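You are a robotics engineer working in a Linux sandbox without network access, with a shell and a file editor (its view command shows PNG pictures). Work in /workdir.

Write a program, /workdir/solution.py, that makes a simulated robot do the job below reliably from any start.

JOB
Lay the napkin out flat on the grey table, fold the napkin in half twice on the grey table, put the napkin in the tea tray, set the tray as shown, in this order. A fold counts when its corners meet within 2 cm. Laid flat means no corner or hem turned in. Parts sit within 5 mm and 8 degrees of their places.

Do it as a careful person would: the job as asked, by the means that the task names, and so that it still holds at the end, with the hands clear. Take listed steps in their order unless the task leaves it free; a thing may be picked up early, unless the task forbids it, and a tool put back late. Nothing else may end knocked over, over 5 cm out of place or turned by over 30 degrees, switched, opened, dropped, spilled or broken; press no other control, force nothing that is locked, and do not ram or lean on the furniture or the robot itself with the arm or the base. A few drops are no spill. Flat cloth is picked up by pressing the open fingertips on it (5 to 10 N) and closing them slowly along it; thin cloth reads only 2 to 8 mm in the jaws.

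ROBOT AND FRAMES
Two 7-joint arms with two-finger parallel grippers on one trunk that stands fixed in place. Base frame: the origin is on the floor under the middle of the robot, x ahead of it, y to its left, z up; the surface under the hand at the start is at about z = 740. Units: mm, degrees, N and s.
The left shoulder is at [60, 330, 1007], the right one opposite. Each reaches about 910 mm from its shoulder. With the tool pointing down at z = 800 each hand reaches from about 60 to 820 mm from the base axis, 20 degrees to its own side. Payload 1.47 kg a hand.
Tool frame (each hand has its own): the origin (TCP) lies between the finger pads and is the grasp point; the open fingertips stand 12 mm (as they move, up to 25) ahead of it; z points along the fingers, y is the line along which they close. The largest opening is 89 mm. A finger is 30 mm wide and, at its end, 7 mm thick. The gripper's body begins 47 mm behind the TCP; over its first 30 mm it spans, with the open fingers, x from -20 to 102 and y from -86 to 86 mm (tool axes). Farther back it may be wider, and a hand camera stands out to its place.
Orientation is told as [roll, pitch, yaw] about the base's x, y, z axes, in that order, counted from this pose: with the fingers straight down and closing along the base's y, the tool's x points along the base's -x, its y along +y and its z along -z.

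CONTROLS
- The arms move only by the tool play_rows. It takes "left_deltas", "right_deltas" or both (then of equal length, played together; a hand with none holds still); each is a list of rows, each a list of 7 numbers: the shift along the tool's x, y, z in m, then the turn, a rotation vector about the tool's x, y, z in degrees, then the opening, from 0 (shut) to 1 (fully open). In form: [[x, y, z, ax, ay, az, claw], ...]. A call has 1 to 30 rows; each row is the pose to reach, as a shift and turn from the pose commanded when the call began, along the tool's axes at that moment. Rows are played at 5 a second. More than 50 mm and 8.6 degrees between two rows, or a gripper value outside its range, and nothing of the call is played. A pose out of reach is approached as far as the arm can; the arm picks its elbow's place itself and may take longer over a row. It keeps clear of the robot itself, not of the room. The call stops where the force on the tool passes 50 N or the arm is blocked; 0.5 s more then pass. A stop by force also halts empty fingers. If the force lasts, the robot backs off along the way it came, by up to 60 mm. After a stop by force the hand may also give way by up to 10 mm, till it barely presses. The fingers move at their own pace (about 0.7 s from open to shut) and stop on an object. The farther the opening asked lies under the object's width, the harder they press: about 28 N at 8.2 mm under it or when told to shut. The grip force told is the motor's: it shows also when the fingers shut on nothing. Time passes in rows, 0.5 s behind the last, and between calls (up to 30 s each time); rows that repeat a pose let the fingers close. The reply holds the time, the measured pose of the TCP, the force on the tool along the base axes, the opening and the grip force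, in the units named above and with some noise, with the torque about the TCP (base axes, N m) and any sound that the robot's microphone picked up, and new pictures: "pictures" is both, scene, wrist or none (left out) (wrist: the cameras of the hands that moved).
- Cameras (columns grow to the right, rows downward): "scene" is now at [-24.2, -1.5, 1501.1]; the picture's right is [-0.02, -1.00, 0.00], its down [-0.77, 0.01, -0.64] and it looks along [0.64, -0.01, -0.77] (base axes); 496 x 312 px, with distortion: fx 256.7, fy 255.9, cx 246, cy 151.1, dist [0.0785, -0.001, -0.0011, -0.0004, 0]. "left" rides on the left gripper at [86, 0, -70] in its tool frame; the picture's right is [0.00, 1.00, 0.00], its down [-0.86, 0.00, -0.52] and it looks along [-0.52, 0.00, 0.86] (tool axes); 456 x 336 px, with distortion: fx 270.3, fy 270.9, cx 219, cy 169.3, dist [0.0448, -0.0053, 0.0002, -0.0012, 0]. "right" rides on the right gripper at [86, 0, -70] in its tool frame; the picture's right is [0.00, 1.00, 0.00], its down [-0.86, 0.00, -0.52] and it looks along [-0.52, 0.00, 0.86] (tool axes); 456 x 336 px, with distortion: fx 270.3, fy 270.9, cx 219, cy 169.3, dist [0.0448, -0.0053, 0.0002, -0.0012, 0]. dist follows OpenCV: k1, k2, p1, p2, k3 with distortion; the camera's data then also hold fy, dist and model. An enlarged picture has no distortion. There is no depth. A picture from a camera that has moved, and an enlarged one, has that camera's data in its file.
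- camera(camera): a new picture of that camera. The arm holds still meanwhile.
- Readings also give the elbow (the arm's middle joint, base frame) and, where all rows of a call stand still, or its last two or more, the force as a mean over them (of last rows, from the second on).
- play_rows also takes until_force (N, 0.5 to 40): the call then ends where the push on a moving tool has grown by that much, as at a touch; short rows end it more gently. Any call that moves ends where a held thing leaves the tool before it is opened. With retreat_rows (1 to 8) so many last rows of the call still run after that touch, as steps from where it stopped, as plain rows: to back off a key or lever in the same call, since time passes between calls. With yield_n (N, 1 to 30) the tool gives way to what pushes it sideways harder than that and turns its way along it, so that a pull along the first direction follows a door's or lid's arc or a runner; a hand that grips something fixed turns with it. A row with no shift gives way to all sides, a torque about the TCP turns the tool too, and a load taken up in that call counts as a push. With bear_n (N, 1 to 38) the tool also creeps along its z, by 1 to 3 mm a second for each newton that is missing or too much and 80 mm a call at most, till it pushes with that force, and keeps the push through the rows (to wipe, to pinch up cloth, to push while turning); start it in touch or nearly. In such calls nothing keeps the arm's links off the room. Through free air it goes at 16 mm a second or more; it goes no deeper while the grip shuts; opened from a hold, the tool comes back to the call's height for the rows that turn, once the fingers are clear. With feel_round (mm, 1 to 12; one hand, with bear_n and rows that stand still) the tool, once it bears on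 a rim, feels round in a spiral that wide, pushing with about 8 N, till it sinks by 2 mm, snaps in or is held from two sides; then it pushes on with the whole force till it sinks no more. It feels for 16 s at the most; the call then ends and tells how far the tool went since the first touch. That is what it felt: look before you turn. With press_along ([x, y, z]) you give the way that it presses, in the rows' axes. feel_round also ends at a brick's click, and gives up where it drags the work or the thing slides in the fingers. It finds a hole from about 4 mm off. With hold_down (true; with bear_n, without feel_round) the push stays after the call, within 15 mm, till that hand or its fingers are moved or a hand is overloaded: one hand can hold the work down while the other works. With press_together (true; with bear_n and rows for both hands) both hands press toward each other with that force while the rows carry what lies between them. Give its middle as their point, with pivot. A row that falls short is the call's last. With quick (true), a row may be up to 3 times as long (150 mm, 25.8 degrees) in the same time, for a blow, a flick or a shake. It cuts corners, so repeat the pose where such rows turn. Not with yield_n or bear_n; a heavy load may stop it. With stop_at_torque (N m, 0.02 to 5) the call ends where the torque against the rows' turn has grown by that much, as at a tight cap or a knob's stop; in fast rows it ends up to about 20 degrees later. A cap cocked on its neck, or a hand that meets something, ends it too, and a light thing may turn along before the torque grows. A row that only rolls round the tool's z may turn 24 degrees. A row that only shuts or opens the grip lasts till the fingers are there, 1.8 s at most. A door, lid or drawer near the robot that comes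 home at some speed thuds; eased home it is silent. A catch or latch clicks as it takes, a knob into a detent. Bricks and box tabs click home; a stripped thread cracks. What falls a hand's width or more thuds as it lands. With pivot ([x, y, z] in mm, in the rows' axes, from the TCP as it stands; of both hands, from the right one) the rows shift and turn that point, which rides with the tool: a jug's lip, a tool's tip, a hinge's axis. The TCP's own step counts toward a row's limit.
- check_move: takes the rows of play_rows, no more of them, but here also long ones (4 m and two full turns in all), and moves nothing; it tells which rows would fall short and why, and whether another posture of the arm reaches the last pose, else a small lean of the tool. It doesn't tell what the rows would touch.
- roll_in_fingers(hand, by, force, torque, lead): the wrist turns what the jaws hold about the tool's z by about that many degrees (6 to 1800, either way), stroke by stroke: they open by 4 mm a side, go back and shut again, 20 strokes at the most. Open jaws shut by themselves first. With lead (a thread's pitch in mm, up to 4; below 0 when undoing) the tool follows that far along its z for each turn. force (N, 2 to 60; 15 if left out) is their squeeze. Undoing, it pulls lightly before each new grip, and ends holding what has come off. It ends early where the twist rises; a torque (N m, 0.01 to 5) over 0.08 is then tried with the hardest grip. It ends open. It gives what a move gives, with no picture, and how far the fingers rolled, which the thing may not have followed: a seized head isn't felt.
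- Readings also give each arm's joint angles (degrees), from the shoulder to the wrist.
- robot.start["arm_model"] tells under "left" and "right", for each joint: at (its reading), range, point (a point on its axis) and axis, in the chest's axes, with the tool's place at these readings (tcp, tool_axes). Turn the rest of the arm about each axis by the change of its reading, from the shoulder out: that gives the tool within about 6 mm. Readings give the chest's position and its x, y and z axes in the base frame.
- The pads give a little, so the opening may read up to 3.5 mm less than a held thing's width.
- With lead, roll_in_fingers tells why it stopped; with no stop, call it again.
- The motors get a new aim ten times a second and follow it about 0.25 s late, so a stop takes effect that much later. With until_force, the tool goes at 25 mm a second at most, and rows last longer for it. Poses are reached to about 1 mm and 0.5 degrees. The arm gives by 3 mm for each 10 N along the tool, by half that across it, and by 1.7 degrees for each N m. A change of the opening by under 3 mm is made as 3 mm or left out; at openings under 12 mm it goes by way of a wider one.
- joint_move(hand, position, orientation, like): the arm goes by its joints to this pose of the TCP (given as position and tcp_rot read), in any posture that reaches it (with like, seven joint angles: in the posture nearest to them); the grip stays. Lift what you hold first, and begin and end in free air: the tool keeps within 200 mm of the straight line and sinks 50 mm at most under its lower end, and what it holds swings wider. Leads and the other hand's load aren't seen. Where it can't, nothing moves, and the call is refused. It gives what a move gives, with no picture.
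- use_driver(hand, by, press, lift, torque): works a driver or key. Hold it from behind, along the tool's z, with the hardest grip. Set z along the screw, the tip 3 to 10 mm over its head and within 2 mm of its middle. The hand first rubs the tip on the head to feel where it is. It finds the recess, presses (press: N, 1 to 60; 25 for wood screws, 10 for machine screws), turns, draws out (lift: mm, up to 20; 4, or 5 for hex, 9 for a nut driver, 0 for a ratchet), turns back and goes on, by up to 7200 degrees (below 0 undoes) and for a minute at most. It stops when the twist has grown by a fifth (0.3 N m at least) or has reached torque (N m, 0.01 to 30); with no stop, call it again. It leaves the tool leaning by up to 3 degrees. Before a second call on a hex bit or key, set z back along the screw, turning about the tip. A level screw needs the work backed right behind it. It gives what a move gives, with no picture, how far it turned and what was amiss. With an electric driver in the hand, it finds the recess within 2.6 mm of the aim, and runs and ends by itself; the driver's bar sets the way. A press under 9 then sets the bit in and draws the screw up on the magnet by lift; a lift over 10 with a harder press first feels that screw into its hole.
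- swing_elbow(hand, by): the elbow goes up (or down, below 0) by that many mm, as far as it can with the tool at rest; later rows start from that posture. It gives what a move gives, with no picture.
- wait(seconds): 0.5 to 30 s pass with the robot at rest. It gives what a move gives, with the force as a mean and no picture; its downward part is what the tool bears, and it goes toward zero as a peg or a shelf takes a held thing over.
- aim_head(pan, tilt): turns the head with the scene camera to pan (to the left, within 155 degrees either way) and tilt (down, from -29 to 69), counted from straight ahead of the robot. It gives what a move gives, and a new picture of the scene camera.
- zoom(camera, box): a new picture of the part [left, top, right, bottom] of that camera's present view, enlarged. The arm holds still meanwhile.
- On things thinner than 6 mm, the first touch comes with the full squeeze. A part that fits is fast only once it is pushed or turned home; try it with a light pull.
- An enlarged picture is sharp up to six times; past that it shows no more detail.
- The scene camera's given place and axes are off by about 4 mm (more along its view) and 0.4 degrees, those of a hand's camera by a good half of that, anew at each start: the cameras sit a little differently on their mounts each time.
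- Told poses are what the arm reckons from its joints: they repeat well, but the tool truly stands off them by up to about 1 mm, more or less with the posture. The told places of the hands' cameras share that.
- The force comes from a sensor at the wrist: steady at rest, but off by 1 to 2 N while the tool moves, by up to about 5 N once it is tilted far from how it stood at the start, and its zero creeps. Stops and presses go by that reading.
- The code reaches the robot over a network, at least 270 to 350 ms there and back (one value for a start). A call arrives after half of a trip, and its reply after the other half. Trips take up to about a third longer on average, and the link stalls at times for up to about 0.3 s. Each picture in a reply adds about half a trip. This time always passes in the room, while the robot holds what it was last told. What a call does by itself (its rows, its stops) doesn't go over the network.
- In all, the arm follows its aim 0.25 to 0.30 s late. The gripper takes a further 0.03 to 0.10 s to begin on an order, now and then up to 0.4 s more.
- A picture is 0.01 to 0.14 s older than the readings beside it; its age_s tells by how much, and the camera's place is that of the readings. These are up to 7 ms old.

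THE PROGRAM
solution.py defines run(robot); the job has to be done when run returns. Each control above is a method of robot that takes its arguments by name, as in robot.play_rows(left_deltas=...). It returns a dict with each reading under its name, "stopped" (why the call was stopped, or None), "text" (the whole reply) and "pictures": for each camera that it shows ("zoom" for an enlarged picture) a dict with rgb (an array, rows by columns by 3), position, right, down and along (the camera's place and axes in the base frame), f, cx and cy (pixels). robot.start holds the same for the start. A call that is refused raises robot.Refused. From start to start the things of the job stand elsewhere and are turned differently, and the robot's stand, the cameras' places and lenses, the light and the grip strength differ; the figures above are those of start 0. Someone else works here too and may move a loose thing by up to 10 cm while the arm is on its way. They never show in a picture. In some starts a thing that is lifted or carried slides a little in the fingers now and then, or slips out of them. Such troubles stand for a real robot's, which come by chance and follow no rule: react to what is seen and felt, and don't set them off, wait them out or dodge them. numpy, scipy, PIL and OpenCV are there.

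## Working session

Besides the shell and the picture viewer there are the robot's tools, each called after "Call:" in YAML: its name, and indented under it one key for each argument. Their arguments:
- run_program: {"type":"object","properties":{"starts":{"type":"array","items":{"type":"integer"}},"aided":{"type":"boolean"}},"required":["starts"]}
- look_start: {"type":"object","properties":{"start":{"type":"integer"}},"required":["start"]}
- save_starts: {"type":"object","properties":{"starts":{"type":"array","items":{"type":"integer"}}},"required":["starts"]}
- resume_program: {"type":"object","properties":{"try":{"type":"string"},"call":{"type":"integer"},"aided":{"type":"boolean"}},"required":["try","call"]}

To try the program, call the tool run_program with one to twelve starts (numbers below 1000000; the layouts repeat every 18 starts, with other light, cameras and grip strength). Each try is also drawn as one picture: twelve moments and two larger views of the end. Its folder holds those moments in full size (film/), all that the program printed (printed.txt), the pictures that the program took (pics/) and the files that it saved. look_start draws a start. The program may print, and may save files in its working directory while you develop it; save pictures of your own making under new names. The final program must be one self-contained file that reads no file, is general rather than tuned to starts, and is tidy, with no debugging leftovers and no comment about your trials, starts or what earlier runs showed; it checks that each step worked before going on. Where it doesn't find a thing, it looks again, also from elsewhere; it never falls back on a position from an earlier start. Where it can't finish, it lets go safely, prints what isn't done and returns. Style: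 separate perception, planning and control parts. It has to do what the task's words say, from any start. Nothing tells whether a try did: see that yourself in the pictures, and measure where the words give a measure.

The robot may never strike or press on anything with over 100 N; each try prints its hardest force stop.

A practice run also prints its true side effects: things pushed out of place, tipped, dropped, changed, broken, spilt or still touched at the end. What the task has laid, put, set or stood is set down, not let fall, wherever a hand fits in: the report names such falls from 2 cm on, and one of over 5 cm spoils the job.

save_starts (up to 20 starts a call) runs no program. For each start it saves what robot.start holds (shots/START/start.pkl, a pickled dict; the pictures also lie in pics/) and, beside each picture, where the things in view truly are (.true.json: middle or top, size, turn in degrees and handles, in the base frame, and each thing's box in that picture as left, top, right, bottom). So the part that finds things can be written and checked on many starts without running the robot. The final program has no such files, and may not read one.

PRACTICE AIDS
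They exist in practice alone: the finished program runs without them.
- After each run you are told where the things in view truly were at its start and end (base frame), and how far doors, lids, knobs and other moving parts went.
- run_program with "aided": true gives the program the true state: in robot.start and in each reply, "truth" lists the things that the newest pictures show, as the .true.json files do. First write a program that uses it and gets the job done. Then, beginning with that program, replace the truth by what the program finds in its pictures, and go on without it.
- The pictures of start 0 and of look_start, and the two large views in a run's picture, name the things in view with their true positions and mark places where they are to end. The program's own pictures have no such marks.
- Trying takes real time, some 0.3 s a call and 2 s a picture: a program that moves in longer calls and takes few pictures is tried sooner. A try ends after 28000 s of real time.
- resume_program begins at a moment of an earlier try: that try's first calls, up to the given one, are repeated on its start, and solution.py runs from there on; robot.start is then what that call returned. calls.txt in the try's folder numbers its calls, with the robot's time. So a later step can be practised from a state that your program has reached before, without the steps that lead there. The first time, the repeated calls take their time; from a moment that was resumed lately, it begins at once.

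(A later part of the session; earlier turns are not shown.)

```bash
cd /workdir && cat src/22_napkin.py src/30_planning.py
```

```text
# ----------------------------------------------------------------------------
# Perception: the napkin
# ----------------------------------------------------------------------------

Room = namedtuple("Room", "near far right left")  # the free part of the table


def yellowness(colours):
    """High for the napkin's yellow, near zero for grey, white and wood in any light."""
    return colours[..., 2] - np.maximum(colours[..., 1], 0.12 - colours[..., 1])


class Cloth:
    """The napkin as it lies in a top view."""

    def __init__(self, view, mask, yellow):
        self.view, self.mask, self.yellow = view, mask, yellow
        self.area = mask.sum() * view.scale ** 2
        self.centre = view.places(mask).mean(0)
        self.whole = not (grown(mask, 3) & ~view.seen).any()
        contour = max(cv2.findContours(mask.astype(np.uint8), cv2.RETR_EXTERNAL, cv2.CHAIN_APPROX_NONE)[0], key=len)
        points = view.place(contour[:, 0])
        if cv2.contourArea(contour, oriented=True) < 0:
            points = points[::-1]
        run = np.r_[0, np.cumsum(np.linalg.norm(np.diff(points, axis=0), axis=1))]
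        # The outline runs anticlockwise in steps of 2 mm.
        self.outline = np.stack([np.interp(np.arange(0, run[-1], 2.0), run, points[:, k]) for k in (0, 1)], 1)

    def across_stripes(self, places, blur=8.0):
        """The direction across the stripes at each place."""
        inner = grown(self.mask, -4 / self.view.scale)
        slope_y, slope_x = np.gradient(cv2.GaussianBlur(self.yellow, (0, 0), 1.0 / self.view.scale))
        doubled = [cv2.GaussianBlur(part * inner, (0, 0), blur / self.view.scale)
                   for part in (slope_x ** 2 - slope_y ** 2, 2 * slope_x * slope_y)]
        angle = np.arctan2(self.view.at(doubled[1], places), self.view.at(doubled[0], places)) / 2
        return np.stack([np.cos(angle), np.sin(angle)], -1)

    def tangents(self, reach=5):
        chords = np.roll(self.outline, -reach, 0) - np.roll(self.outline, reach, 0)
        return chords / np.maximum(np.linalg.norm(chords, axis=1, keepdims=True), 1e-6)


def find_cloth(view):
    """The napkin in a top view, or None."""
    yellow = yellowness(view.tones)
    seeds = grown(grown((yellow > 0.22) & view.seen, -2 / view.scale), 8 / view.scale)
    pieces = blobs(seeds, 3000 / view.scale ** 2)
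    if not pieces:
        return None
    around = grown(pieces[0], 30 / view.scale) & ~grown(pieces[0], 6 / view.scale) & view.seen
    ground, cloth = np.median(yellow[around]), np.percentile(yellow[pieces[0]], 65)
    yellow = ((yellow - ground) / (cloth - ground)).astype(np.float32)
    mask = (yellow > 0.45) & grown(pieces[0], 12 / view.scale) & view.seen
    mask = grown(grown(mask, -1 / view.scale), 1 / view.scale)
    mask = grown(grown(mask, 7 / view.scale), -7 / view.scale)
    return Cloth(view, ndimage.binary_fill_holes(blobs(mask)[0]), yellow)


def longest_hem(cloth):
    """The longest stretch of the outline on which the stripes end, and its inward normals."""
    tangents = cloth.tangents()
    inward = tangents[:, ::-1] * [-1, 1]
    across = cloth.across_stripes(cloth.outline + 12 * inward)
    deep = cloth.view.at(cloth.mask.astype(float), cloth.outline + 40 * inward) > 0.5
    score = np.where((abs((across * tangents).sum(1)) > 0.7) & deep, 1.0, -1.5)
    best, total, first = (0.0, 0, 1), 0.0, 0
    for k, value in enumerate(np.tile(score, 2)):
        total, first = (total + value, first) if total > 0 else (value, k)
        if total > best[0] and k - first < len(score):
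            best = (total, first, k + 1)
    stretch = np.arange(best[1], best[2]) % len(score)
    return cloth.outline[stretch], inward[stretch]


class Sheet:
    """The rectangle that fits the napkin's outline. Side k faces angle + 90 k; side 0 is the far one."""

    def __init__(self, cloth):
        outline, tangents = cloth.outline, cloth.tangents(8)
        angles = np.arctan2(tangents[:, 1], tangents[:, 0])
        angle = np.angle(np.exp(4j * angles).sum()) / 4
        for _ in range(3):
            angle = np.angle(np.exp(4j * angles[np.cos(4 * (angles - angle)) > 0.85]).sum() + 1e-6) / 4
        self.angle = float(np.degrees(angle))
        self.normals = np.array([unit(self.angle + 90 * k) for k in range(4)])
        self.sides = np.zeros(4)
        for k, normal in enumerate(self.normals):
            out = outline @ normal
            on_side = (out > out.max() - 25) & (abs(tangents @ normal) < 0.25)
            self.sides[k] = np.median(out[on_side]) if on_side.any() else out.max()
        corner_gaps = np.linalg.norm(outline[None] - self.corners[:, None], axis=2).min(1)
        self.worst_gap = max(corner_gaps.max(), abs((outline @ self.normals.T - self.sides).max(1)).max())
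        self.bluntness = [self.missing_tip(outline, k) for k in range(4)]
        self.add_white_hem(cloth)

    def missing_tip(self, outline, k):
        """By how much corner k falls short of the point where the two hems beside it would meet."""
        inside = (self.corners[k] - outline) @ self.normals[[k, (k + 1) % 4]].T
        hems = [inside[(along > 32) & (along < 75) & (across < 28), i] for i, (across, along)
                in enumerate((inside.T, inside.T[::-1]))]
        return (inside.sum(1).min() - sum(np.median(hem) if len(hem) else 0 for hem in hems)) / np.sqrt(2)

    def add_white_hem(self, cloth):
        """The yellow outline leaves out a white hem: it lies along the stripes, on the paler side."""
        across = cloth.across_stripes(self.centre[None], 40.0)[0]
        first = int(abs(across @ self.normals[1]) > 0.7)
        paleness = cloth.view.tones[..., 0] + cloth.view.tones[..., 2]
        scores = []
        for k in (first, first + 2):
            hem = np.linspace(self.corners[k - 1], self.corners[k], 30)[3:-3]
            on, beyond = (cloth.view.at(paleness, hem + out * self.normals[k]) for out in (4, 11))
            scores.append(np.median(on - beyond))
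        self.white_side = first + 2 * int(scores[1] > scores[0])
        self.sides[self.white_side] += HEM_STRIPE

    @property
    def corners(self):
        """Corner k lies between the sides k and k + 1."""
        feet = self.sides[:, None] * self.normals
        return feet + np.roll(feet, -1, 0)

    @property
    def centre(self):
        return self.corners.mean(0)

    @property
    def size(self):
        return self.sides[:2] + self.sides[2:]


def find_room(cloth):
    """The free part of the table round the napkin, or None if an edge is not in the picture."""
    view = cloth.view
    near, left = (find_edge(view, cloth.centre, cloth.mask, side) for side in ("near", "left"))
    if near is None or left is None:
        return None
    near = near(cloth.centre[1] - 100)
    left = left(near + 110)
    table = (view.x > near + 10) & (view.x < near + 400) & (view.y < left - 10) & view.seen & ~grown(cloth.mask, 15)
    warmth = view.tones[..., 1] - np.median(view.tones[..., 1][table])
    things = grown(grown(table & (warmth > 0.1) & (view.y < cloth.centre[1] - 150), -4), 4)
    return Room(near, min(near + 385, 850), max(view.y[things].max(initial=-np.inf) + 30, -77), left)


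def overlength(picture, place, sheet, inward):
    """By how much more cloth lies on the far side of a pinched place than on its near side, or None."""
    view = TopView(picture, place, 200)
    runs, lanes = np.arange(45.0, 170.0), np.multiply.outer(np.arange(50.0, 75.0, 4.0), inward)
    lengths = []
    for way in (sheet.normals[0], sheet.normals[2]):
        yellow = view.at(yellowness(view.tones), place + lanes[:, None] + np.multiply.outer(runs, way))
        cloth = np.pad(yellow > np.percentile(yellow[:, :50], 70) / 2, ((0, 0), (20, 20)))
        cloth = ndimage.binary_closing(cloth, np.ones((1, 13)))[:, 20:]
        lengths.append(np.median([row.argmax() + row[row.argmax():].argmin() for row in cloth]))
    if min(lengths) < 30:
        return None
    return lengths[0] - lengths[1] + HEM_STRIPE * {0: 1, 2: -1}.get(sheet.white_side, 0)


# ----------------------------------------------------------------------------
# Planning: the napkin
# ----------------------------------------------------------------------------

Grip = namedtuple("Grip", "place heading")


def hem_middle(cloth):
    """A place just inside the middle of the longest free hem, heading into the cloth."""
    hem, inward = longest_hem(cloth)
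    middle = len(hem) // 2
    heading = azimuth(inward[max(middle - 10, 0):middle + 10].mean(0))
    return Grip(hem[middle] + 22 * unit(heading), wrap(heading, 90))


def within(room, place, margin):
    return np.clip(place, [room.near + margin, room.right + margin], [room.far - margin, room.left - margin])


def corner_towards(cloth, room, direction, inset=38.0):
    """A place to press on, just inside the cloth's farthest point in that direction."""
    tip = cloth.outline[np.argmax(cloth.outline @ unit(direction))]
    place = tip - inset * unit(azimuth(tip - cloth.centre))
    return np.array([max(place[0], room.near + 22), min(place[1], room.left - 22)])


def room_corner(room, direction):
    """How far a corner of the cloth may be drawn in that direction."""
    ahead, leftward = unit(direction) > 0
    return np.array([room.far - 65 if ahead else room.near + 70, room.left - 40 if leftward else room.right + 35])


def is_open(sheet, slack):
    """Whether the napkin shows its whole square, with no corner or hem turned in."""
    return sheet.worst_gap < 11 and max(sheet.bluntness) < 9 and sheet.size.min() > NAPKIN - slack


def has_size(sheet, depth, width):
    return sheet.worst_gap < 30 and (abs(sheet.size - [depth, width]) < 28).all()


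def middle_line(sheet, inset=14.0):
    """For each hand its end of the line that halves the sheet from left to right, its camera outside."""
    half = sheet.size[1] / 2 - inset
    return {hand: Grip(sheet.centre + side * half * sheet.normals[1], sheet.angle + 90 * side)
            for hand, side in SIDE.items()}


def ready_to_fold(sheet, room):
    """Whether the sheet lies wholly on the table, where both hands can take it."""
    on_table = sheet.corners[:, 0].min() > room.near and sheet.corners[:, 1].max() < room.left
    reach = distance(middle_line(sheet)["right"].place, SHOULDER["right"][:2])
    return on_table and reach < 700 and abs(sheet.angle) < 20


def folding_place(room):
    return np.array([room.near + 175, room.right + NAPKIN / 2])


def tow(sheet, centre):
    """Where to press, and where to draw that place to, to bring the sheet square to a new centre."""
    side = int(np.argmax(sheet.normals @ (centre - sheet.centre)))
    out, heading = sheet.size[side % 2] / 2 - 30, 90 * (side % 2)
    return (Grip(sheet.centre + out * sheet.normals[side], heading + sheet.angle),
            Grip(centre + out * unit(90 * side), heading))


def leaning_back(hand, point, heading, by):
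    """The pinch whose fingers point back towards the robot by as near that angle as the arm's reach allows."""
    poses = [pinch_at(point, heading, (change - by, 0)) for change in sorted(np.arange(-30, 60, 2.5), key=abs)]
    return min(poses, key=lambda pose: max(abs(arm_span(hand, pose) - 435) - 190, 0))


def carrying(point, heading, slant, tilt=0.0):
    """The pose that holds a hanging pack by its upper edge, which runs along the heading.

    The fingers come in at the slant within the pack's plane; the tilt turns that plane about the edge.
    """
    turn = Rotation.from_rotvec([*tilt * unit(heading), 0], degrees=True).as_matrix()
    return pinch_at(point, *heading_and_lean(turn @ tool_axes(heading, slant * unit(heading))))


def way_into(tray):
    """The right hand's poses that draw a hanging pack over the rings and lay it in its compartment."""
    heading = (tray.row + 90) % 180 - 90
    path = ((150, 230, 0), (130, 165, 15), (70, 125, 25), (0, 65, 40), (-48, 26, 45))
    for slant in range(0, 31, 3):
        poses = [carrying(over_table(tray.bed + run * unit(heading + 90), height), heading, slant, tilt)
                 for run, height, tilt in path]
        if max(arm_span("right", pose) for pose in poses) < 625:
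            break
    return poses
```

```bash
cd /workdir && cat src/40_control.py
```

```text
# ----------------------------------------------------------------------------
# Control
# ----------------------------------------------------------------------------

PARKED = {hand: tcp_at([400, 420 * side, 1030], 0, opening=FULL_OPEN) for hand, side in SIDE.items()}


class Arms:
    """Moves the hands along poses and keeps the robot's latest readings."""

    def __init__(self, robot):
        self.robot = robot
        self.readings = dict(robot.start)
        self.camera_error = {hand: np.zeros(2) for hand in HANDS}  # along the picture's right and down
        self.opening = {hand: 0.0 if self.readings[hand + "_grip_force"] > 10 else self.width(hand) for hand in HANDS}

    def call(self, control, **arguments):
        try:
            reply = getattr(self.robot, control)(**arguments)
        except self.robot.Refused as refusal:
            raise Failed(f"the robot refused a move: {refusal}") from None
        self.readings.update(reply)
        return reply

    def width(self, hand):
        return self.readings[hand + "_gripper_width"]

    def holds(self, hand):
        return self.width(hand) > self.opening[hand] + 0.7 and self.readings[hand + "_grip_force"] > 5

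    def force(self, hand):
        return np.array(self.readings[hand + "_ft_force"])

    def measured(self, hand):
        """Where the hand stands, its opening being the one last asked for."""
        axes = Rotation.from_euler("xyz", self.readings[hand + "_tcp_rot"], degrees=True).as_matrix()
        heading, lean = heading_and_lean(axes @ np.diag([-1.0, 1.0, -1.0]))
        position = np.array(self.readings[hand + "_position"], float)
        return tcp_at(position, wrap(heading, azimuth(position - SHOULDER[hand])), lean, self.opening[hand])

    def pose(self, hand):
        """Where the hand was told to stand: it gives way to the force on it."""
        pose, force = self.measured(hand), self.force(hand)
        if np.linalg.norm(force) < 2.5:
            return pose
        axes = axes_of(pose)
        return shifted(pose, -axes @ (axes.T @ force * [0.15, 0.15, 0.3]))

    def move(self, ways, step=45.0, turn=8.0, **options):
        """Takes each named hand through its list of poses, the hands in step with each other."""
        now = {hand: self.pose(hand) for hand in ways}
        rows = {hand: [] for hand in ways}
        for goals in zip(*ways.values()):
            goals = {hand: np.array(goal, float) for hand, goal in zip(ways, goals)}
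            count = 1
            for hand, goal in goals.items():
                goal[3] = wrap(goal[3], azimuth(goal[:3] - SHOULDER[hand]))
                change = goal - now[hand]
                count = max(count, np.linalg.norm(change[:3]) / step, np.linalg.norm(change[3:6]) / turn)
            for hand, goal in goals.items():
                rows[hand] += list(np.linspace(now[hand], goal, int(np.ceil(count)) + 1)[1:])
            now = goals
        return self.play(rows, **options)

    def go(self, hand, *poses, **options):
        return self.move({hand: poses}, **options)

    def play(self, rows, **options):
        count = len(next(iter(rows.values())))
        base = {hand: self.pose(hand) for hand in HANDS}
        if min(gap_between(*(rows[h][k] if h in rows else base[h] for h in HANDS)) for k in range(count)) < 0:
            raise Failed("the hands would meet")
        for first in range(0, count, 30):
            deltas = {}
            for hand in rows:
                part = rows[hand][first:first + 30]
                deltas[hand + "_deltas"] = [self.row(base[hand], pose) for pose in part]
                base[hand], self.opening[hand] = part[-1], part[-1][6]
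            reply = self.call("play_rows", **deltas, **options)
            if reply["stopped"] and "left the tool" in reply["stopped"]:
                raise Slipped("what was held has slipped out")
            if reply["stopped"]:
                if "until_force" not in options:
                    raise Failed("a move was stopped: " + reply["stopped"])
                break
        return reply

    @staticmethod
    def row(base, pose):
        back = axes_of(base).T
        turn = Rotation.from_matrix(back @ axes_of(pose)).as_rotvec(degrees=True)
        return np.r_[back @ (pose[:3] - base[:3]) / 1000, turn, np.clip(pose[6] / FULL_OPEN, 0, 1)].tolist()

    def swing(self, hand, pose):
        """Goes through free air to the pose, ending in the arm's plain elbow-up posture."""
        out = azimuth(pose[:3] - SHOULDER[hand])
        side = SIDE[hand]
        angles = Rotation.from_matrix(axes_of(pose) @ np.diag([-1.0, 1.0, -1.0])).as_euler("xyz", degrees=True)
        self.call("joint_move", hand=hand, position=pose[:3].tolist(), orientation=angles.tolist(),
                  like=[-side * out, 0, 0, 100, 0, 70, side * wrap(pose[3] - out)])
        if abs(self.opening[hand] - pose[6]) > 1:
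            self.go(hand, pose, pose, pose)

    def park(self, hand):
        if distance(self.pose(hand)[:3], PARKED[hand][:3]) > 20:
            self.go(hand, PARKED[hand])

    def rise(self, hands, by):
        """Lifts the hands straight up, whether or not they lose hold of something on the way."""
        poses = {hand: shifted(self.pose(hand), [0, 0, by]) for hand in hands}
        for _ in range(3):
            with suppress(Slipped):
                return self.move({hand: [pose] for hand, pose in poses.items()})

    def creep(self, hand, pose):
        """Goes slowly to the pose. Tells whether the tool met something on the way and stopped there."""
        return bool(self.go(hand, pose, step=2.5, until_force=3.0)["stopped"])

    def picture(self, hand):
        picture = self.call("camera", camera=hand)["pictures"][hand]
        error = self.camera_error[hand] @ [picture["right"], picture["down"]]
        return {**picture, "position": picture["position"] - error}

    def calibrate(self, hand, pictures, places):
        """Learns how the camera sits from where one thing is seen in two pictures with different headings."""
        first, second = (np.array([picture["right"][:2], picture["down"][:2]]) for picture in pictures)
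        error = np.linalg.solve((first - second).T, places[0] - places[1])
        if np.linalg.norm(error) > 9:
            raise Failed("a thing has moved between two pictures")
        self.camera_error[hand] += error
```

```bash
cd /workdir && cat src/50_napkin_steps.py
```

```text
# ----------------------------------------------------------------------------
# Steps: the napkin
# ----------------------------------------------------------------------------

VIEW_HEIGHT = 440.0
PINCH_OPENING = 50.0
OVERHANG = 24.0                        # of a hem that is to be taken by its faces
BITE = 14.0                            # how far the fingers reach over that hem
CORNER_BITE = 30.0                     # how far they reach over the pack's closed corner


class NapkinWork:
    """Spreads, folds and stows the napkin."""

    def __init__(self, arms):
        self.arms = arms
        self.room = None                # the free part of the table
        self.cloth = self.sheet = None  # the napkin as last seen

    def find(self):
        """Looks over the table, from one place after another, for the napkin and the room round it."""
        self.arms.swing("right", PARKED["right"])
        for place in ((470, 280), (600, 340), (400, 200), (560, 100)):
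            self.arms.swing("left", camera_at(over_table(place, 520), 0))
            picture = self.arms.picture("left")
            cloth = find_cloth(TopView(picture, picture["position"], 420, fingers=True))
            self.room = self.room or (cloth and find_room(cloth))
            if cloth and self.room:
                return self.look(cloth.centre)
        raise Failed("the napkin is not to be seen on the table")

    def look(self, centre, heading=0.0):
        """Looks down on the napkin with the left hand's camera."""
        self.arms.park("right")
        for _ in range(3):
            self.arms.swing("left", camera_at(over_table(centre - 55 * unit(heading), VIEW_HEIGHT), heading))
            picture = self.arms.picture("left")
            self.cloth = find_cloth(TopView(picture, picture["position"], 380, fingers=True))
            if self.cloth is None or self.cloth.whole or distance(self.cloth.centre, centre) < 15:
                break
            centre = self.cloth.centre
        if self.cloth is None:
            raise Failed("the napkin is not where it was expected")
        self.sheet = Sheet(self.cloth)

    def calibrate(self):
        """Sees the napkin with the hand turned two ways: the difference tells how the camera sits."""
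        pictures, places = [], []
        for heading in (-75, 0):
            self.look(self.sheet.centre, heading)
            pictures.append(self.cloth.view.picture)
            places.append(self.cloth.centre)
        self.arms.calibrate("left", pictures, places)
        self.look(self.sheet.centre)

    def slide(self, starts, goals, opening):
        """Presses the fingertips on the cloth and draws it over the table."""
        def tips(hand, grip, height):
            lean = lean_to_reach(hand, over_table(grip.place, 0))
            return tips_at(over_table(grip.place, height), grip.heading, lean, opening)

        self.arms.move({h: [tips(h, starts[h], 110), tips(h, starts[h], 8)] for h in starts})
        self.arms.move({h: [tips(h, starts[h], 3)] * 4 + [tips(h, goals[h], 3)] * 2 for h in starts},
                       step=18, turn=5, bear_n=4)
        self.arms.rise(starts, 90)

    def drag(self, start, goal, opening=80.0):
        self.slide({"left": start}, {"left": goal}, opening)
        turn = Rotation.from_euler("z", goal.heading - start.heading, degrees=True).as_matrix()[:2, :2]
        self.look(goal.place + turn @ (self.cloth.centre - start.place))

    def drag_hem(self, _):
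        self.drag(hem_middle(self.cloth), Grip(np.array([self.room.near + 200, self.room.right + 25]), 90))

    def drag_corner(self, direction):
        """Draws a corner as far as there is room: what is turned under behind it rolls out."""
        self.drag(Grip(corner_towards(self.cloth, self.room, direction), 90),
                  Grip(room_corner(self.room, direction), 90), 20)

    def stretch(self, direction):
        """Holds a corner down with the right hand and draws the opposite one away, to pull pleats out."""
        held, drawn = (corner_towards(self.cloth, self.room, d) for d in (direction, direction + 180))
        slack = np.clip(NAPKIN * np.sqrt(2) - 76 - distance(held, drawn), 0, 120)
        goal = within(self.room._replace(far=np.inf), drawn + (slack + 12) * unit(azimuth(drawn - held)), 15)
        self.slide({"left": Grip(drawn, 90), "right": Grip(held, 90)},
                   {"left": Grip(goal, 90), "right": Grip(held, 90)}, 20)
        self.look(self.cloth.centre)

    def flatten(self):
        """Opens the heap by one of its hems, then drags and stretches it until it lies as a whole square."""
        moves = [(self.drag_corner, 45), (self.drag_corner, -135), (self.stretch, -135),
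                 (self.drag_corner, 135), (self.drag_corner, -45), (self.stretch, -45)]
        for count, (move, direction) in enumerate([(self.drag_hem, None)] + moves * 3):
            slack = max(11, count + 4)
            if is_open(self.sheet, slack) and not ready_to_fold(self.sheet, self.room):
                self.drag(*tow(self.sheet, folding_place(self.room)))
            if is_open(self.sheet, slack) and ready_to_fold(self.sheet, self.room):
                return
            move(direction)
        raise Failed("the napkin does not come flat")

    def work_fingers(self, grips, start, end):
        """Presses the fingertips on the cloth, takes them slowly from one opening to the other and lifts a little."""
        def tips(hand, height, opening):
            return opened(tips_at(over_table(grips[hand].place, height), grips[hand].heading, opening=start), opening)

        self.arms.move({h: [tips(h, 12, start)] for h in grips})
        openings = [start] * 7 + list(np.linspace(start, end, 13)) + [end] * 2
        with suppress(Slipped):
            self.arms.move({h: [tips(h, 5, opening) for opening in openings] for h in grips}, bear_n=10)
        self.arms.rise(grips, 30)

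    def overlengths(self, grips):
        """For each hand, by how much the far half of the pinched napkin is the longer. None if the pinch has missed."""
        if not all(map(self.arms.holds, HANDS)):
            return None
        lengths = [overlength(self.arms.picture(hand), grips[hand].place, self.sheet, -side * self.sheet.normals[1])
                   for hand, side in SIDE.items()]
        return None if None in lengths else np.mean(lengths) + 1.5 * (lengths - np.mean(lengths))

    def pinch_middle(self):
        """Pinches both ends of the middle line; where a fingertip has slipped, smooths the cloth and starts again."""
        aims = np.zeros(2)
        for count, allowed in enumerate((8, 9, 10, 11, 12, 14)):
            grips = {hand: grip._replace(place=grip.place + aim * self.sheet.normals[0])
                     for aim, (hand, grip) in zip(aims, middle_line(self.sheet).items())}
            self.arms.move({h: [tips_at(over_table(grip.place, 130), grip.heading, opening=PINCH_OPENING)]
                            for h, grip in grips.items()})
            self.work_fingers(grips, PINCH_OPENING, 0)
            lengths = self.overlengths(grips)
            if lengths is not None and abs(lengths).max() < allowed:
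                return grips
            if lengths is not None and count:
                aims = np.clip(aims + 0.35 * lengths, -12, 12)
            self.work_fingers(grips, 0, 75)
            self.arms.rise(HANDS, 80)
            self.look(self.sheet.centre)
            if not ready_to_fold(self.sheet, self.room) or not has_size(self.sheet, NAPKIN, NAPKIN):
                break
        raise Failed("the napkin could not be pinched at its middle")

    def fold_once(self):
        """Lifts the flat napkin by its middle line and draws it, doubled, back onto the table over the near edge."""
        grips = self.pinch_middle()
        half = distance(grips["left"].place, grips["right"].place) / 2
        edge = np.array([self.room.near, folding_place(self.room)[1]])

        def pose(hand, centre, height, turn, back):
            point = over_table(centre + SIDE[hand] * half * unit(turn + 90), height)
            return leaning_back(hand, point, turn + 90 * SIDE[hand], back)

        path = ((-55, 150, 10), (-55, 80, 28), (10, 60, 28), (90, 35, 24), (160, 12, 18), (185, 10, 18))
        ways = {hand: [pose(hand, self.sheet.centre - [40, 0], 150, self.sheet.angle, 0)]
                + [pose(hand, edge + [run, 0], height, 0, back) for run, height, back in path] for hand in HANDS}
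        self.arms.move(ways, step=20, turn=4)
        release = ((0, 0, 12), (4, 0, 24), (14, 1, 28), (34, 10, 28), (40, 35, 28), (-10, 110, 40))
        self.arms.move({h: [opened(shifted(ways[h][-1], [on, 0, up]), opening) for on, up, opening in release]
                        for h in HANDS}, step=20)
        self.look(edge + [140, 0])
        if not has_size(self.sheet, NAPKIN / 2, NAPKIN):
            raise Failed("the first fold is not true")

    def measure_left_edge(self):
        edge = find_edge(self.cloth.view, self.cloth.centre, self.cloth.mask, "left")
        if edge and abs(edge(self.room.near + 110) - self.room.left) < 12:
            self.room = self.room._replace(left=edge(self.room.near + 110))

    def scoop(self, place):
        """Takes the hem that overhangs the table's left edge by its faces, the fingertips meeting at the place."""
        def pose(out, height, lean, opening):
            return pinch_at(over_table(place + [0, out], height), 0, (0, lean), opening)

        self.arms.go("left", pose(20, 130, -50, 64), pose(30, 3, -65, 64), pose(0, 1, -65, 64))
        self.arms.go("left", *[pose(0, 1, -65, opening) for opening in (64, 64, 40, 20, 8, 0, 0, 0)], step=12)
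        if not self.arms.holds("left"):
            raise Failed("the overhanging hem is not in the fingers")

    def fold_again(self):
        """Slides the strip's left end over the table's edge, takes it by its faces and lays it on the other end."""
        self.measure_left_edge()
        length, left_end = self.sheet.size[1], self.room.left + OVERHANG
        for _ in range(3):
            start = self.sheet.corners[2:].mean(0) + (length - 50) * self.sheet.normals[1]
            self.drag(Grip(start, 90 + self.sheet.angle), Grip(np.array([self.room.near + 100, left_end - 50]), 90))
            right_end, along = self.sheet.corners[2:].mean(0) - 8 * self.sheet.normals[0], self.sheet.normals[1]
            if abs(right_end[1] + length - left_end) < 6 and abs(self.sheet.angle) < 2.5:
                break

        def pose(run, height, lean, opening=0.0):
            return pinch_at(over_table(right_end + run * along, height), self.sheet.angle, lean * along, opening)

        start = left_end - BITE - right_end[1]
        end = length - start
        self.scoop(right_end + start * along)
        path = ((.02, 20, -55), (.15, 50, -30), (.35, 75, 0), (.6, 75, 20), (.85, 45, 40), (1, 20, 50))
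        self.arms.go("left", *[pose(start + share * (end - start), height, lean) for share, height, lean in path], step=20)
        self.arms.go("left", pose(end, 20, 50, 20), pose(end, 20, 50, 20), pose(end - 30, 40, 50, 20),
                     pose(end - 40, 120, 30, 40), step=15)
        self.look(right_end + [0, NAPKIN / 4])
        if not has_size(self.sheet, NAPKIN / 2, NAPKIN / 2):
            raise Failed("the second fold is not true")

    def lift_pack(self):
        """Turns the pack's closed corner over the table's edge, takes it there and lifts it, its spine on top."""
        depth, width = self.sheet.size
        corner = np.array([self.room.near + 140, self.room.left + CORNER_BITE + 10])
        self.drag(Grip(self.sheet.centre, self.sheet.angle),
                  Grip(corner - depth / 2 * unit(45) - width / 2 * unit(135), 45))
        seen = max(self.sheet.corners, key=lambda point: point[1])
        if distance(seen, corner) > 20:
            raise Failed("the pack has not followed the fingers")
        place = np.array([seen[0], self.room.left + 10])
        self.scoop(place)
        self.arms.go("left", pinch_at(over_table(place, 25), 0, (0, -60)),
                     pinch_at(over_table(place - [20, 40], 110), 0, (0, -30)),
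                     pinch_at(over_table([min(place[0] - 30, 470), place[1] - 90], 200), 0), step=30)

    def hand_over(self):
        """Passes the hanging pack to the right hand, which takes the middle of its spine from above."""
        middle = np.array([np.clip(self.room.near + 150, 410, 520), self.room.right + 100])
        left = carrying(over_table(middle + [0, 51], 190), 90, -45)
        right = carrying(over_table(middle, 183), -90, 0)
        self.arms.go("left", left, step=30)
        self.arms.swing("right", opened(shifted(right, [0, -120, 70]), 60))
        self.arms.go("right", opened(shifted(right, [0, 0, 55]), 60),
                     *[opened(right, opening) for opening in (60, 40, 20, 8, 0, 0, 0)], step=20)
        if not self.arms.holds("right"):
            raise Failed("the right hand has missed the napkin")
        self.arms.go("left", *[opened(shifted(left, [0, aside, up]), 30)
                               for aside, up in ((0, 0), (0, 0), (35, 35), (160, 90))], step=25)

    def lay_in(self, tray):
        """Lays the hanging pack in the tray and slips the lower finger out from under it."""
        way = way_into(tray)
        back = -unit(way[0][3] + 90)
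        self.arms.go("right", shifted(self.arms.pose("right"), [0, -30, 50]), way[0], step=30)
        self.arms.go("right", *way[1:], step=20)
        self.arms.go("right", *[opened(shifted(way[-1], [*away * back, up]), 22)
                                for away, up in ((0, 0), (0, 0), (28, 22), (30, 100))], step=15)
```

```bash
cd /workdir && cat src/24_tea_set.py src/32_tea_plan.py src/52_tray_steps.py
```

```text
# ----------------------------------------------------------------------------
# Perception: the tea set
#
# Colours are taken relative to the table's grey, which removes the camera's cast.
# ----------------------------------------------------------------------------

def ramp(values, low, high):
    return np.clip((values - low) / (high - low), 0, 1).astype(np.float32)


def redness(colours):
    return ramp(colours[..., 1] - colours[..., 2], 0.2, 0.55)


def is_copper(colours):
    return (colours[..., 1] > 0.36) & (colours[..., 2] > 0.31) & (colours[..., 1] - colours[..., 2] < 0.3)


def red_edges(colours, scale):
    return ramp(np.hypot(*np.gradient(cv2.GaussianBlur(redness(colours), (0, 0), 1.0 / scale), scale)), 0, 0.22)


def green_lines(colours, scale):
    warmth = cv2.GaussianBlur(colours[..., 1].astype(np.float32), (0, 0), 1.0 / scale)
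    dip = cv2.morphologyEx(warmth, cv2.MORPH_BLACKHAT, disc(7 / scale))
    return ramp(dip, 0.012, 0.04 if scale > 0.7 else 0.08) * (warmth < 0.07)


def brass_lines(colours, scale):
    return ramp(cv2.morphologyEx(colours[..., 0].astype(np.float32), cv2.MORPH_TOPHAT, disc(4 / scale)), 0.08, 0.3)


# A round thing, the circle by which it is found, and the usual height of that circle over the table.
Kind = namedtuple("Kind", "name radius height level lines")
SAUCER = Kind("saucer", 28.8, 13.5, 17.0, red_edges)
BEAKER = Kind("beaker", 23.3, 50.0, 57.0, green_lines)
CADDY = Kind("caddy", 22.0, 60.0, 65.0, None)
WIDE_RING = Kind("wide ring", 32.4, 2.0, TRAY_FLOOR + 2, brass_lines)
SMALL_RING = Kind("small ring", 25.4, 2.0, TRAY_FLOOR + 2, brass_lines)


class Part(namedtuple("Part", "centre axis", defaults=[(0.0, 0.0, 1.0)])):
    @property
    def place(self):
        return self.centre[:2]

    @property
    def tilt(self):
        return float(np.degrees(np.arccos(np.clip(self.axis[2], -1, 1))))


def table_grey(picture, near):
    """The table's colour in a picture that shows more bare table than anything else."""
    view = TopView(picture, picture["position"], 350, 3.0, fingers=True)
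    return np.median(view.tones[view.seen & (view.x > near + 5)], axis=0)


def find_circles(picture, grey, kind, around, reach, least=0.55):
    """The centres of the things of that kind within reach of a place, the nearest first."""
    scale = 0.4 if reach < 80 else 1.0
    view = TopView(picture, around, reach + kind.radius + 5, scale, TABLE + kind.level, fingers=reach > 80)
    half = int((kind.radius + 4) / scale)
    steps = np.arange(-half, half + 1) * scale
    kernel = np.exp(-0.5 * (np.hypot(*np.meshgrid(steps, steps)) - kind.radius) ** 2)
    match = cv2.filter2D(kind.lines(view.tones - grey, scale) * view.seen, -1, kernel / kernel.sum())
    match[np.hypot(view.x - around[0], view.y - around[1]) > reach] = 0
    centres = []
    while match.max() > least:
        top = match >= 0.97 * match.max()
        best = view.place(np.unravel_index(match.argmax(), match.shape)[::-1])
        away = np.hypot(view.x - best[0], view.y - best[1])
        centres.append(view.places(top & (away < 3)).mean(0))
        match[away < 1.6 * kind.radius] = 0
    return sorted(centres, key=lambda centre: distance(centre, around))


def find_copper(picture, grey, near):
    """The middle of the largest copper thing on the table, in a list of one or none."""
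    view = TopView(picture, picture["position"], 450, 1.5, TABLE + 35, fingers=True)
    mask = is_copper(view.tones - grey) & view.seen & (view.x > near + 25)
    return [view.places(piece).mean(0) for piece in blobs(grown(grown(mask, -2), 3), 150)[:1]]


class Tray(namedtuple("Tray", "centre row")):
    """The tray's middle, and the direction of the row of rings: the rings lie to the left of it."""

    def place(self, along, leftward):
        return self.centre + along * unit(self.row) + leftward * unit(self.row + 90)

    def ring(self, k):
        return self.place(74.0 * k, 107.0)

    @property
    def bed(self):
        """The middle of the napkin's compartment."""
        return self.place(0, -50.0)


def outline_contrast(picture, colours, points, gap):
    """How clearly a warm thing ends along the outline of the points, from 0 to 1."""
    hull = cv2.convexHull(project(picture, points).astype(np.float32))[:, 0]
    sides = np.roll(hull, -1, 0) - hull
    lengths = np.linalg.norm(sides, axis=1)
    outward = sides[:, ::-1] * [1, -1] / lengths[:, None]
    pixels = hull + np.multiply.outer(np.linspace(0.05, 0.95, 10), sides)
    step = sample(colours, pixels - gap * outward) - sample(colours, pixels + gap * outward)
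    return np.average(np.tanh(3 * (step[..., 1] + step[..., 2]) + abs(step[..., 0])).mean(0), weights=lengths)


def fit_outline(pictures, shape, guesses):
    """The pose at which the points shape(pose) outline a warm thing resting on the table or the board. Or None."""
    def misfit(pose, images, gap):
        points = shape(pose)
        afloat = max(abs(points[:, 2].min() - TABLE - 4) - 6, 0)
        return 0.01 * afloat - np.mean([outline_contrast(*pair, points, gap) for pair in zip(pictures, images)])

    for gap, keep in ((8.0, 3), (4.0, 2), (1.5, 1)):
        images = [cv2.GaussianBlur(tones(picture["rgb"]), (0, 0), gap / 2) for picture in pictures]
        steps = np.eye(len(guesses[0]) + 1)[:, 1:] * 1.5 * gap
        fits = sorted((optimize.minimize(misfit, guess, (images, gap), "Nelder-Mead",
                                         options=dict(initial_simplex=guess + steps, xatol=gap / 15, fatol=1))
                       for guess in guesses), key=lambda fit: fit.fun)[:keep]
        guesses = [fit.x for fit in fits]
    return guesses[0] if fits[0].fun < -0.45 else None


def find_tray(picture, grey, near):
    """The tray in a picture that shows most of it, or None."""
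    def shape(pose):
        corners = [Tray(pose[:2], pose[2]).place(*corner) for corner in np.array(TRAY_SIZE) / 2 * CORNERS]
        return np.array([over_table(corner, height) for corner in corners for height in (8, 17)])

    view = TopView(picture, picture["position"], 450, 1.5, TABLE + 15, fingers=True)
    colours = view.tones - grey
    wood = (colours[..., 1] > 0.22) & (colours[..., 1] < 0.42) & (colours[..., 0] < -0.25) & (view.x > near + 10)
    pieces = blobs(grown(grown(wood & view.seen, -2), 4), 6000)
    if not pieces:
        return None
    centre, _, angle = cv2.minAreaRect(view.places(pieces[0]).astype(np.float32))
    pose = fit_outline([picture], shape, [np.r_[centre, angle + turn] for turn in (0, 90)])
    if pose is None:
        return None
    trays = [Tray(pose[:2], (pose[2] + 90) % 180 + turn) for turn in (-90, 90)]
    return max(trays, key=lambda tray: sum(len(find_circles(picture, grey, kind, tray.ring(k), 12, 0.4))
                                           for k, kind in ((-1, WIDE_RING), (0, SMALL_RING), (1, WIDE_RING))))


def ground_heights(picture, grey, places):
    """How high the bare table, the pale board or the dark tray stands at each place."""
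    colours = sample(tones(picture["rgb"]), project(picture, np.insert(places, 2, TABLE + 9, axis=-1))) - grey
    return 9.0 * (colours[..., 1] > 0.1) + 9.0 * (colours[..., 1] > 0.25)


def cylinder_points(centre, axis, heights, angles, towards=(1.0, 0.1, 0.01)):
    """Points on the caddy's wall; the angles count round its axis from the given direction."""
    side = np.cross(axis, towards)
    side /= np.linalg.norm(side)
    rim = CADDY.radius * unit(np.asarray(angles)).T @ [np.cross(side, axis), side]
    return centre + np.multiply.outer(heights, axis)[:, None] + rim


def find_caddy(pictures, around):
    """The caddy as a Part, its axis pointing to the lid, from pictures taken at different places. Or None."""
    def shape(pose):
        axis = leaning(pose[3:]).apply([0, 0, 1])
        return cylinder_points(pose[:3], axis, [-29.3, 29.3], np.arange(0, 360, 15.0)).reshape(-1, 3)

    leans = [(0, 0)] + [80 * unit(turn) for turn in (0, 45, 90, 135)]
    pose = fit_outline(pictures, shape, [np.r_[over_table(around, 32), lean] for lean in leans])
    if pose is None:
        return None
    centre, axis = pose[:3], leaning(pose[3:]).apply([0, 0, 1])
    if abs(axis[2]) > 0.7:
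        return Part(centre, axis * np.sign(axis[2]))
    return Part(centre, max((axis, -axis), key=lambda way: sum(groove_depth(p, centre, way) for p in pictures)))


def groove_depth(picture, centre, axis):
    """How dark a line runs round the caddy where the lid's edge would be if the axis pointed to the lid."""
    wall = cylinder_points(centre, axis, np.arange(6, 24, 0.5), np.arange(-45, 46, 3.0), picture["position"] - centre)
    light = sample(tones(picture["rgb"])[..., 0], project(picture, wall)).mean(1)
    return (np.minimum(light[:-10], light[10:]) - light[5:-5]).max()
# ----------------------------------------------------------------------------
# Planning: the tea set
# ----------------------------------------------------------------------------

def strain(pose):
    """By how much a pose of the right hand lies outside the arm's easy range."""
    return max(abs(arm_span("right", pose) - 435) - 165, 0)


def headings_at(place):
    """The headings that the right hand can take at a place, the most natural first."""
    return azimuth(place - SHOULDER["right"][:2]) + np.array(sorted(range(-130, 131, 10), key=abs))


def view_from_above(place):
    poses = [camera_at(over_table(place, 250), heading) for heading in headings_at(place)]
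    return min(poses, key=strain)


def holding(kind, place, height, heading, lean):
    """The hand round an upright part, its fingertips at that height and leaning forward by lean."""
    tips = over_table(place + 12 * np.tan(np.radians(lean)) * unit(heading), height)
    return tips_at(tips, heading, lean * unit(heading), 2 * kind.radius)


def grasp_heading(kind, place, lean, others, ground):
    """The heading that keeps the fingers off the other parts, with even ground under both."""
    def cost(heading):
        ahead, across = unit(heading), unit(heading + 90)
        reach = np.multiply.outer(np.linspace(-1, 1, 15) * (kind.radius + 36), across)
        crowding = sum(max(58 - np.linalg.norm(place + reach - other, axis=1).min(), 0) for other in others)
        tips = [place + side * (kind.radius + 11) * across + np.outer([-14, 0, 14], ahead) for side in (-1, 1)]
        under = ground(np.array(tips)).max(1) * (kind is SAUCER)
        return crowding + np.ptp(under) + 0.3 * under.max() + strain(holding(kind, place, 10, heading, lean))

    return min(headings_at(place), key=cost)
# ----------------------------------------------------------------------------
# Steps: the tea set
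# ----------------------------------------------------------------------------

SETTING = ((SAUCER, 1), (SAUCER, -1), (BEAKER, 1), (BEAKER, -1), (CADDY, 0))  # parts and their rings, in order
STANDS_ON = {SAUCER: WIDE_RING, BEAKER: SAUCER._replace(level=TRAY_FLOOR + SAUCER.height), CADDY: SMALL_RING}
GRIP_HEIGHT = 32.0   # of the fingertips over the table, on a beaker or the caddy
CARRY_HEIGHT = 80.0  # of a carried part's foot
ON_PLACE = 2.6       # how far off its place a part may be seen


class TrayWork:
    """Finds the tray and sets the parts on it, with the right hand."""

    def __init__(self, arms, room):
        self.arms, self.room = arms, room
        self.grey = self.tray = None
        self.parts = {}                  # for each kind, where such parts were last seen
        self.goals = {}                  # for each part and ring, the place measured for it

    def picture(self):
        return self.arms.picture("right")

    def survey(self, wanted, name):
        """Looks over the table, from one place after another, until wanted gives something."""
        near = self.room.near
        for y in (-300, -520, -80, 140):
            self.arms.swing("right", camera_at(over_table([near + 140, y], 520), azimuth([300, y + 300]) * 0.8))
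            picture = self.picture()
            self.grey = table_grey(picture, near) if self.grey is None else self.grey
            self.tray = find_tray(picture, self.grey, near) or self.tray
            self.parts = {kind: [place for place in find_circles(picture, self.grey, kind, picture["position"][:2], 420)
                                 if place[0] > near] for kind in (SAUCER, BEAKER)}
            self.parts[CADDY] = find_copper(picture, self.grey, near)
            found = wanted()
            if found:
                return found
        raise Failed(f"no {name} is to be seen")

    def find_tray(self):
        self.tray = None
        return self.survey(lambda: self.tray, "tray")

    def loose(self, kind, ring):
        """The parts of that kind that are not on another ring, the nearest to this one first."""
        taken = [self.tray.ring(k) for other, k in SETTING[:SETTING.index((kind, ring))] if other is kind]
        return sorted((place for place in self.parts[kind] if all(distance(place, t) > 20 for t in taken)),
                      key=lambda place: distance(place, self.tray.ring(ring)))

    def calibrate(self):
        """Sees the small ring with the hand turned two ways: the difference tells how the camera sits."""
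        ring, pictures, places = self.find_tray().ring(0), [], []
        for turn in (-25, 65):
            self.arms.go("right", camera_at(over_table(ring, 250), headings_at(ring)[0] + turn))
            pictures.append(self.picture())
            places += find_circles(pictures[-1], self.grey, SMALL_RING, ring, 15)[:1]
        if len(places) < 2:
            raise Failed("the small ring is not where the tray was seen")
        self.arms.calibrate("right", pictures, places)

    def locate(self, kind, place):
        """Looks closely at the part near a place. Gives the part and the picture from above it."""
        for _ in range(2):
            pose = view_from_above(place)
            self.arms.go("right", pose)
            picture = self.picture()
            if kind is CADDY:
                self.arms.go("right", tcp_at(over_table(place, 140), pose[3], pose[4:6] * 0.1 + lean_to_reach(
                    "right", over_table(place, 120)), FULL_OPEN))
                part = find_caddy([picture, self.picture()], place)
            else:
                part = next(map(Part, find_circles(picture, self.grey, kind, place, 45)), None)
            if part is None:
                break
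            if distance(part.place, place) < 20:
                return part, picture
            place = part.place
        raise Failed(f"the {kind.name} is not where it was seen")

    def shut_on(self, kind, pose):
        width = 2 * kind.radius
        self.arms.go("right", *[opened(pose, width + change) for change in (8, 3, -2, -9, -9, -9)])
        if not -5 < self.arms.width("right") - width < 4:
            raise Failed(f"the {kind.name} is not in the fingers")

    def pick(self, kind, place, heading, lean, play):
        """Takes an upright part. Gives the most by which its foot may lie under the fingertips."""
        def above(height):
            return opened(holding(kind, place, height, heading, lean), 2 * kind.radius + play)

        self.arms.go("right", above(110), above(24 if kind is SAUCER else 74))
        met = self.arms.creep("right", above(-8 if kind is SAUCER else GRIP_HEIGHT))
        pose = self.arms.pose("right")
        if kind is SAUCER and met and pose[2] < above(10)[2]:
            pose = shifted(self.arms.measured("right"), [0, 0, 1.5 + play / 4])
        elif met:
            raise Failed(f"a finger met something beside the {kind.name}")
        self.shut_on(kind, pose)
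        return pose[2] - above(0)[2]

    def set_down(self, kind, pose):
        """Lowers the held part towards the pose until it rests, and lets go of it."""
        if not self.arms.creep("right", pose):
            raise Failed(f"the {kind.name} met no ground")
        pose = self.arms.measured("right")
        self.arms.go("right", *[opened(pose, 2 * kind.radius + change) for change in (-2, 3, 9, 9)])
        back = -55 * axes_of(pose)[:, 2] if np.hypot(*pose[4:6]) > 25 else np.zeros(3)
        pose = opened(shifted(pose, back), 2 * kind.radius + 9)
        self.arms.go("right", pose, shifted(pose, [0, 0, TABLE + 130 - pose[2]]), step=25)

    def stand_up(self, caddy):
        """Takes the fallen caddy from its lid's side and stands it on the free table. Tells where."""
        def grasp(point, heading, lean, opening):
            return tcp_at(point - 12 * tool_axes(heading, lean * unit(heading))[:, 2], heading, lean * unit(heading), opening)

        heading, lean, width = azimuth(caddy.axis), -min(caddy.tilt, 30), 2 * CADDY.radius
        point = caddy.centre + 6 * caddy.axis
        pose = grasp(point, heading, lean, width + 18)
        back = -axes_of(pose)[:, 2]
        self.arms.go("right", shifted(pose, 45 * back + [0, 0, 70]), shifted(pose, 45 * back))
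        if self.arms.creep("right", pose):
            raise Failed("a finger met something beside the caddy")
        self.shut_on(CADDY, pose)
        spot = np.array([self.room.near + 150, max(self.room.right + 60, 40)])
        facing, lifted = headings_at(spot)[0], grasp(point + [0, 0, 70], heading, lean, width - 9)
        high, low, down = (grasp(over_table(spot, height), facing, lean + caddy.tilt, width - 9) for height in (100, 48, 24))
        self.arms.go("right", lifted, high, low, step=35, turn=6)
        self.set_down(CADDY, down)
        return spot

    def aim(self, kind, ring):
        """Looks down on the ring, or the saucer, that the part is to stand on. Tells its middle."""
        for _ in range(2):
            place = self.tray.ring(ring)
            pose = view_from_above(place)
            self.arms.go("right", shifted(pose, [*-25 * unit(pose[3]), 0]))
            for centre in find_circles(self.picture(), self.grey, STANDS_ON[kind], place, 30, 0.45):
                return centre
            self.find_tray()
        raise Failed(f"the place for the {kind.name} is not to be seen")

    def carry(self, kind, part, picture, ring, goal):
        """Takes an upright part to the goal on its ring and sets it down. Tells the goal as last seen."""
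        facing = (self.tray.row + 90) % 180 - 90
        lean = 1.15 * np.linalg.norm(lean_to_reach("right", over_table(goal, CARRY_HEIGHT + GRIP_HEIGHT)))
        if distance(part.place, goal) < 20:
            heading, play = facing, 10
        else:
            others = [place for places in self.parts.values() for place in places if distance(place, part.place) > 35]
            ground = partial(ground_heights, picture, self.grey)
            heading, play = grasp_heading(kind, part.place, lean, others, ground), 16
        depth = self.pick(kind, part.place, heading, lean, play)

        def held(place, foot, heading=facing):
            return opened(holding(kind, place, foot + depth, heading, lean), 2 * kind.radius - 9)

        self.arms.go("right", held(part.place, CARRY_HEIGHT, heading), held(goal, CARRY_HEIGHT), step=35, turn=7)
        if not find_circles(self.picture(), self.grey, STANDS_ON[kind], goal, 7, 0.35):
            goal = self.aim(kind, ring)
        self.arms.go("right", held(goal, CARRY_HEIGHT), held(goal, 22), step=30)
        self.set_down(kind, held(goal, -14))
        return goal

    def set_part(self, kind, ring):
        """Brings a part to its ring, and corrects it until it is seen to sit there."""
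        place = self.survey(lambda: self.loose(kind, ring), kind.name)[0]
        goal = self.goals.get((kind, ring)) if distance(place, self.tray.ring(ring)) < 25 else None
        goal = self.aim(kind, ring) if goal is None else goal
        for _ in range(5):
            self.goals[kind, ring] = goal
            part, picture = self.locate(kind, place)
            if part.tilt > 8:
                place = self.stand_up(part)
            elif distance(part.place, goal) < ON_PLACE:
                return
            else:
                place = goal = self.carry(kind, part, picture, ring, goal)
        raise Failed(f"the {kind.name} does not sit in its place")
```

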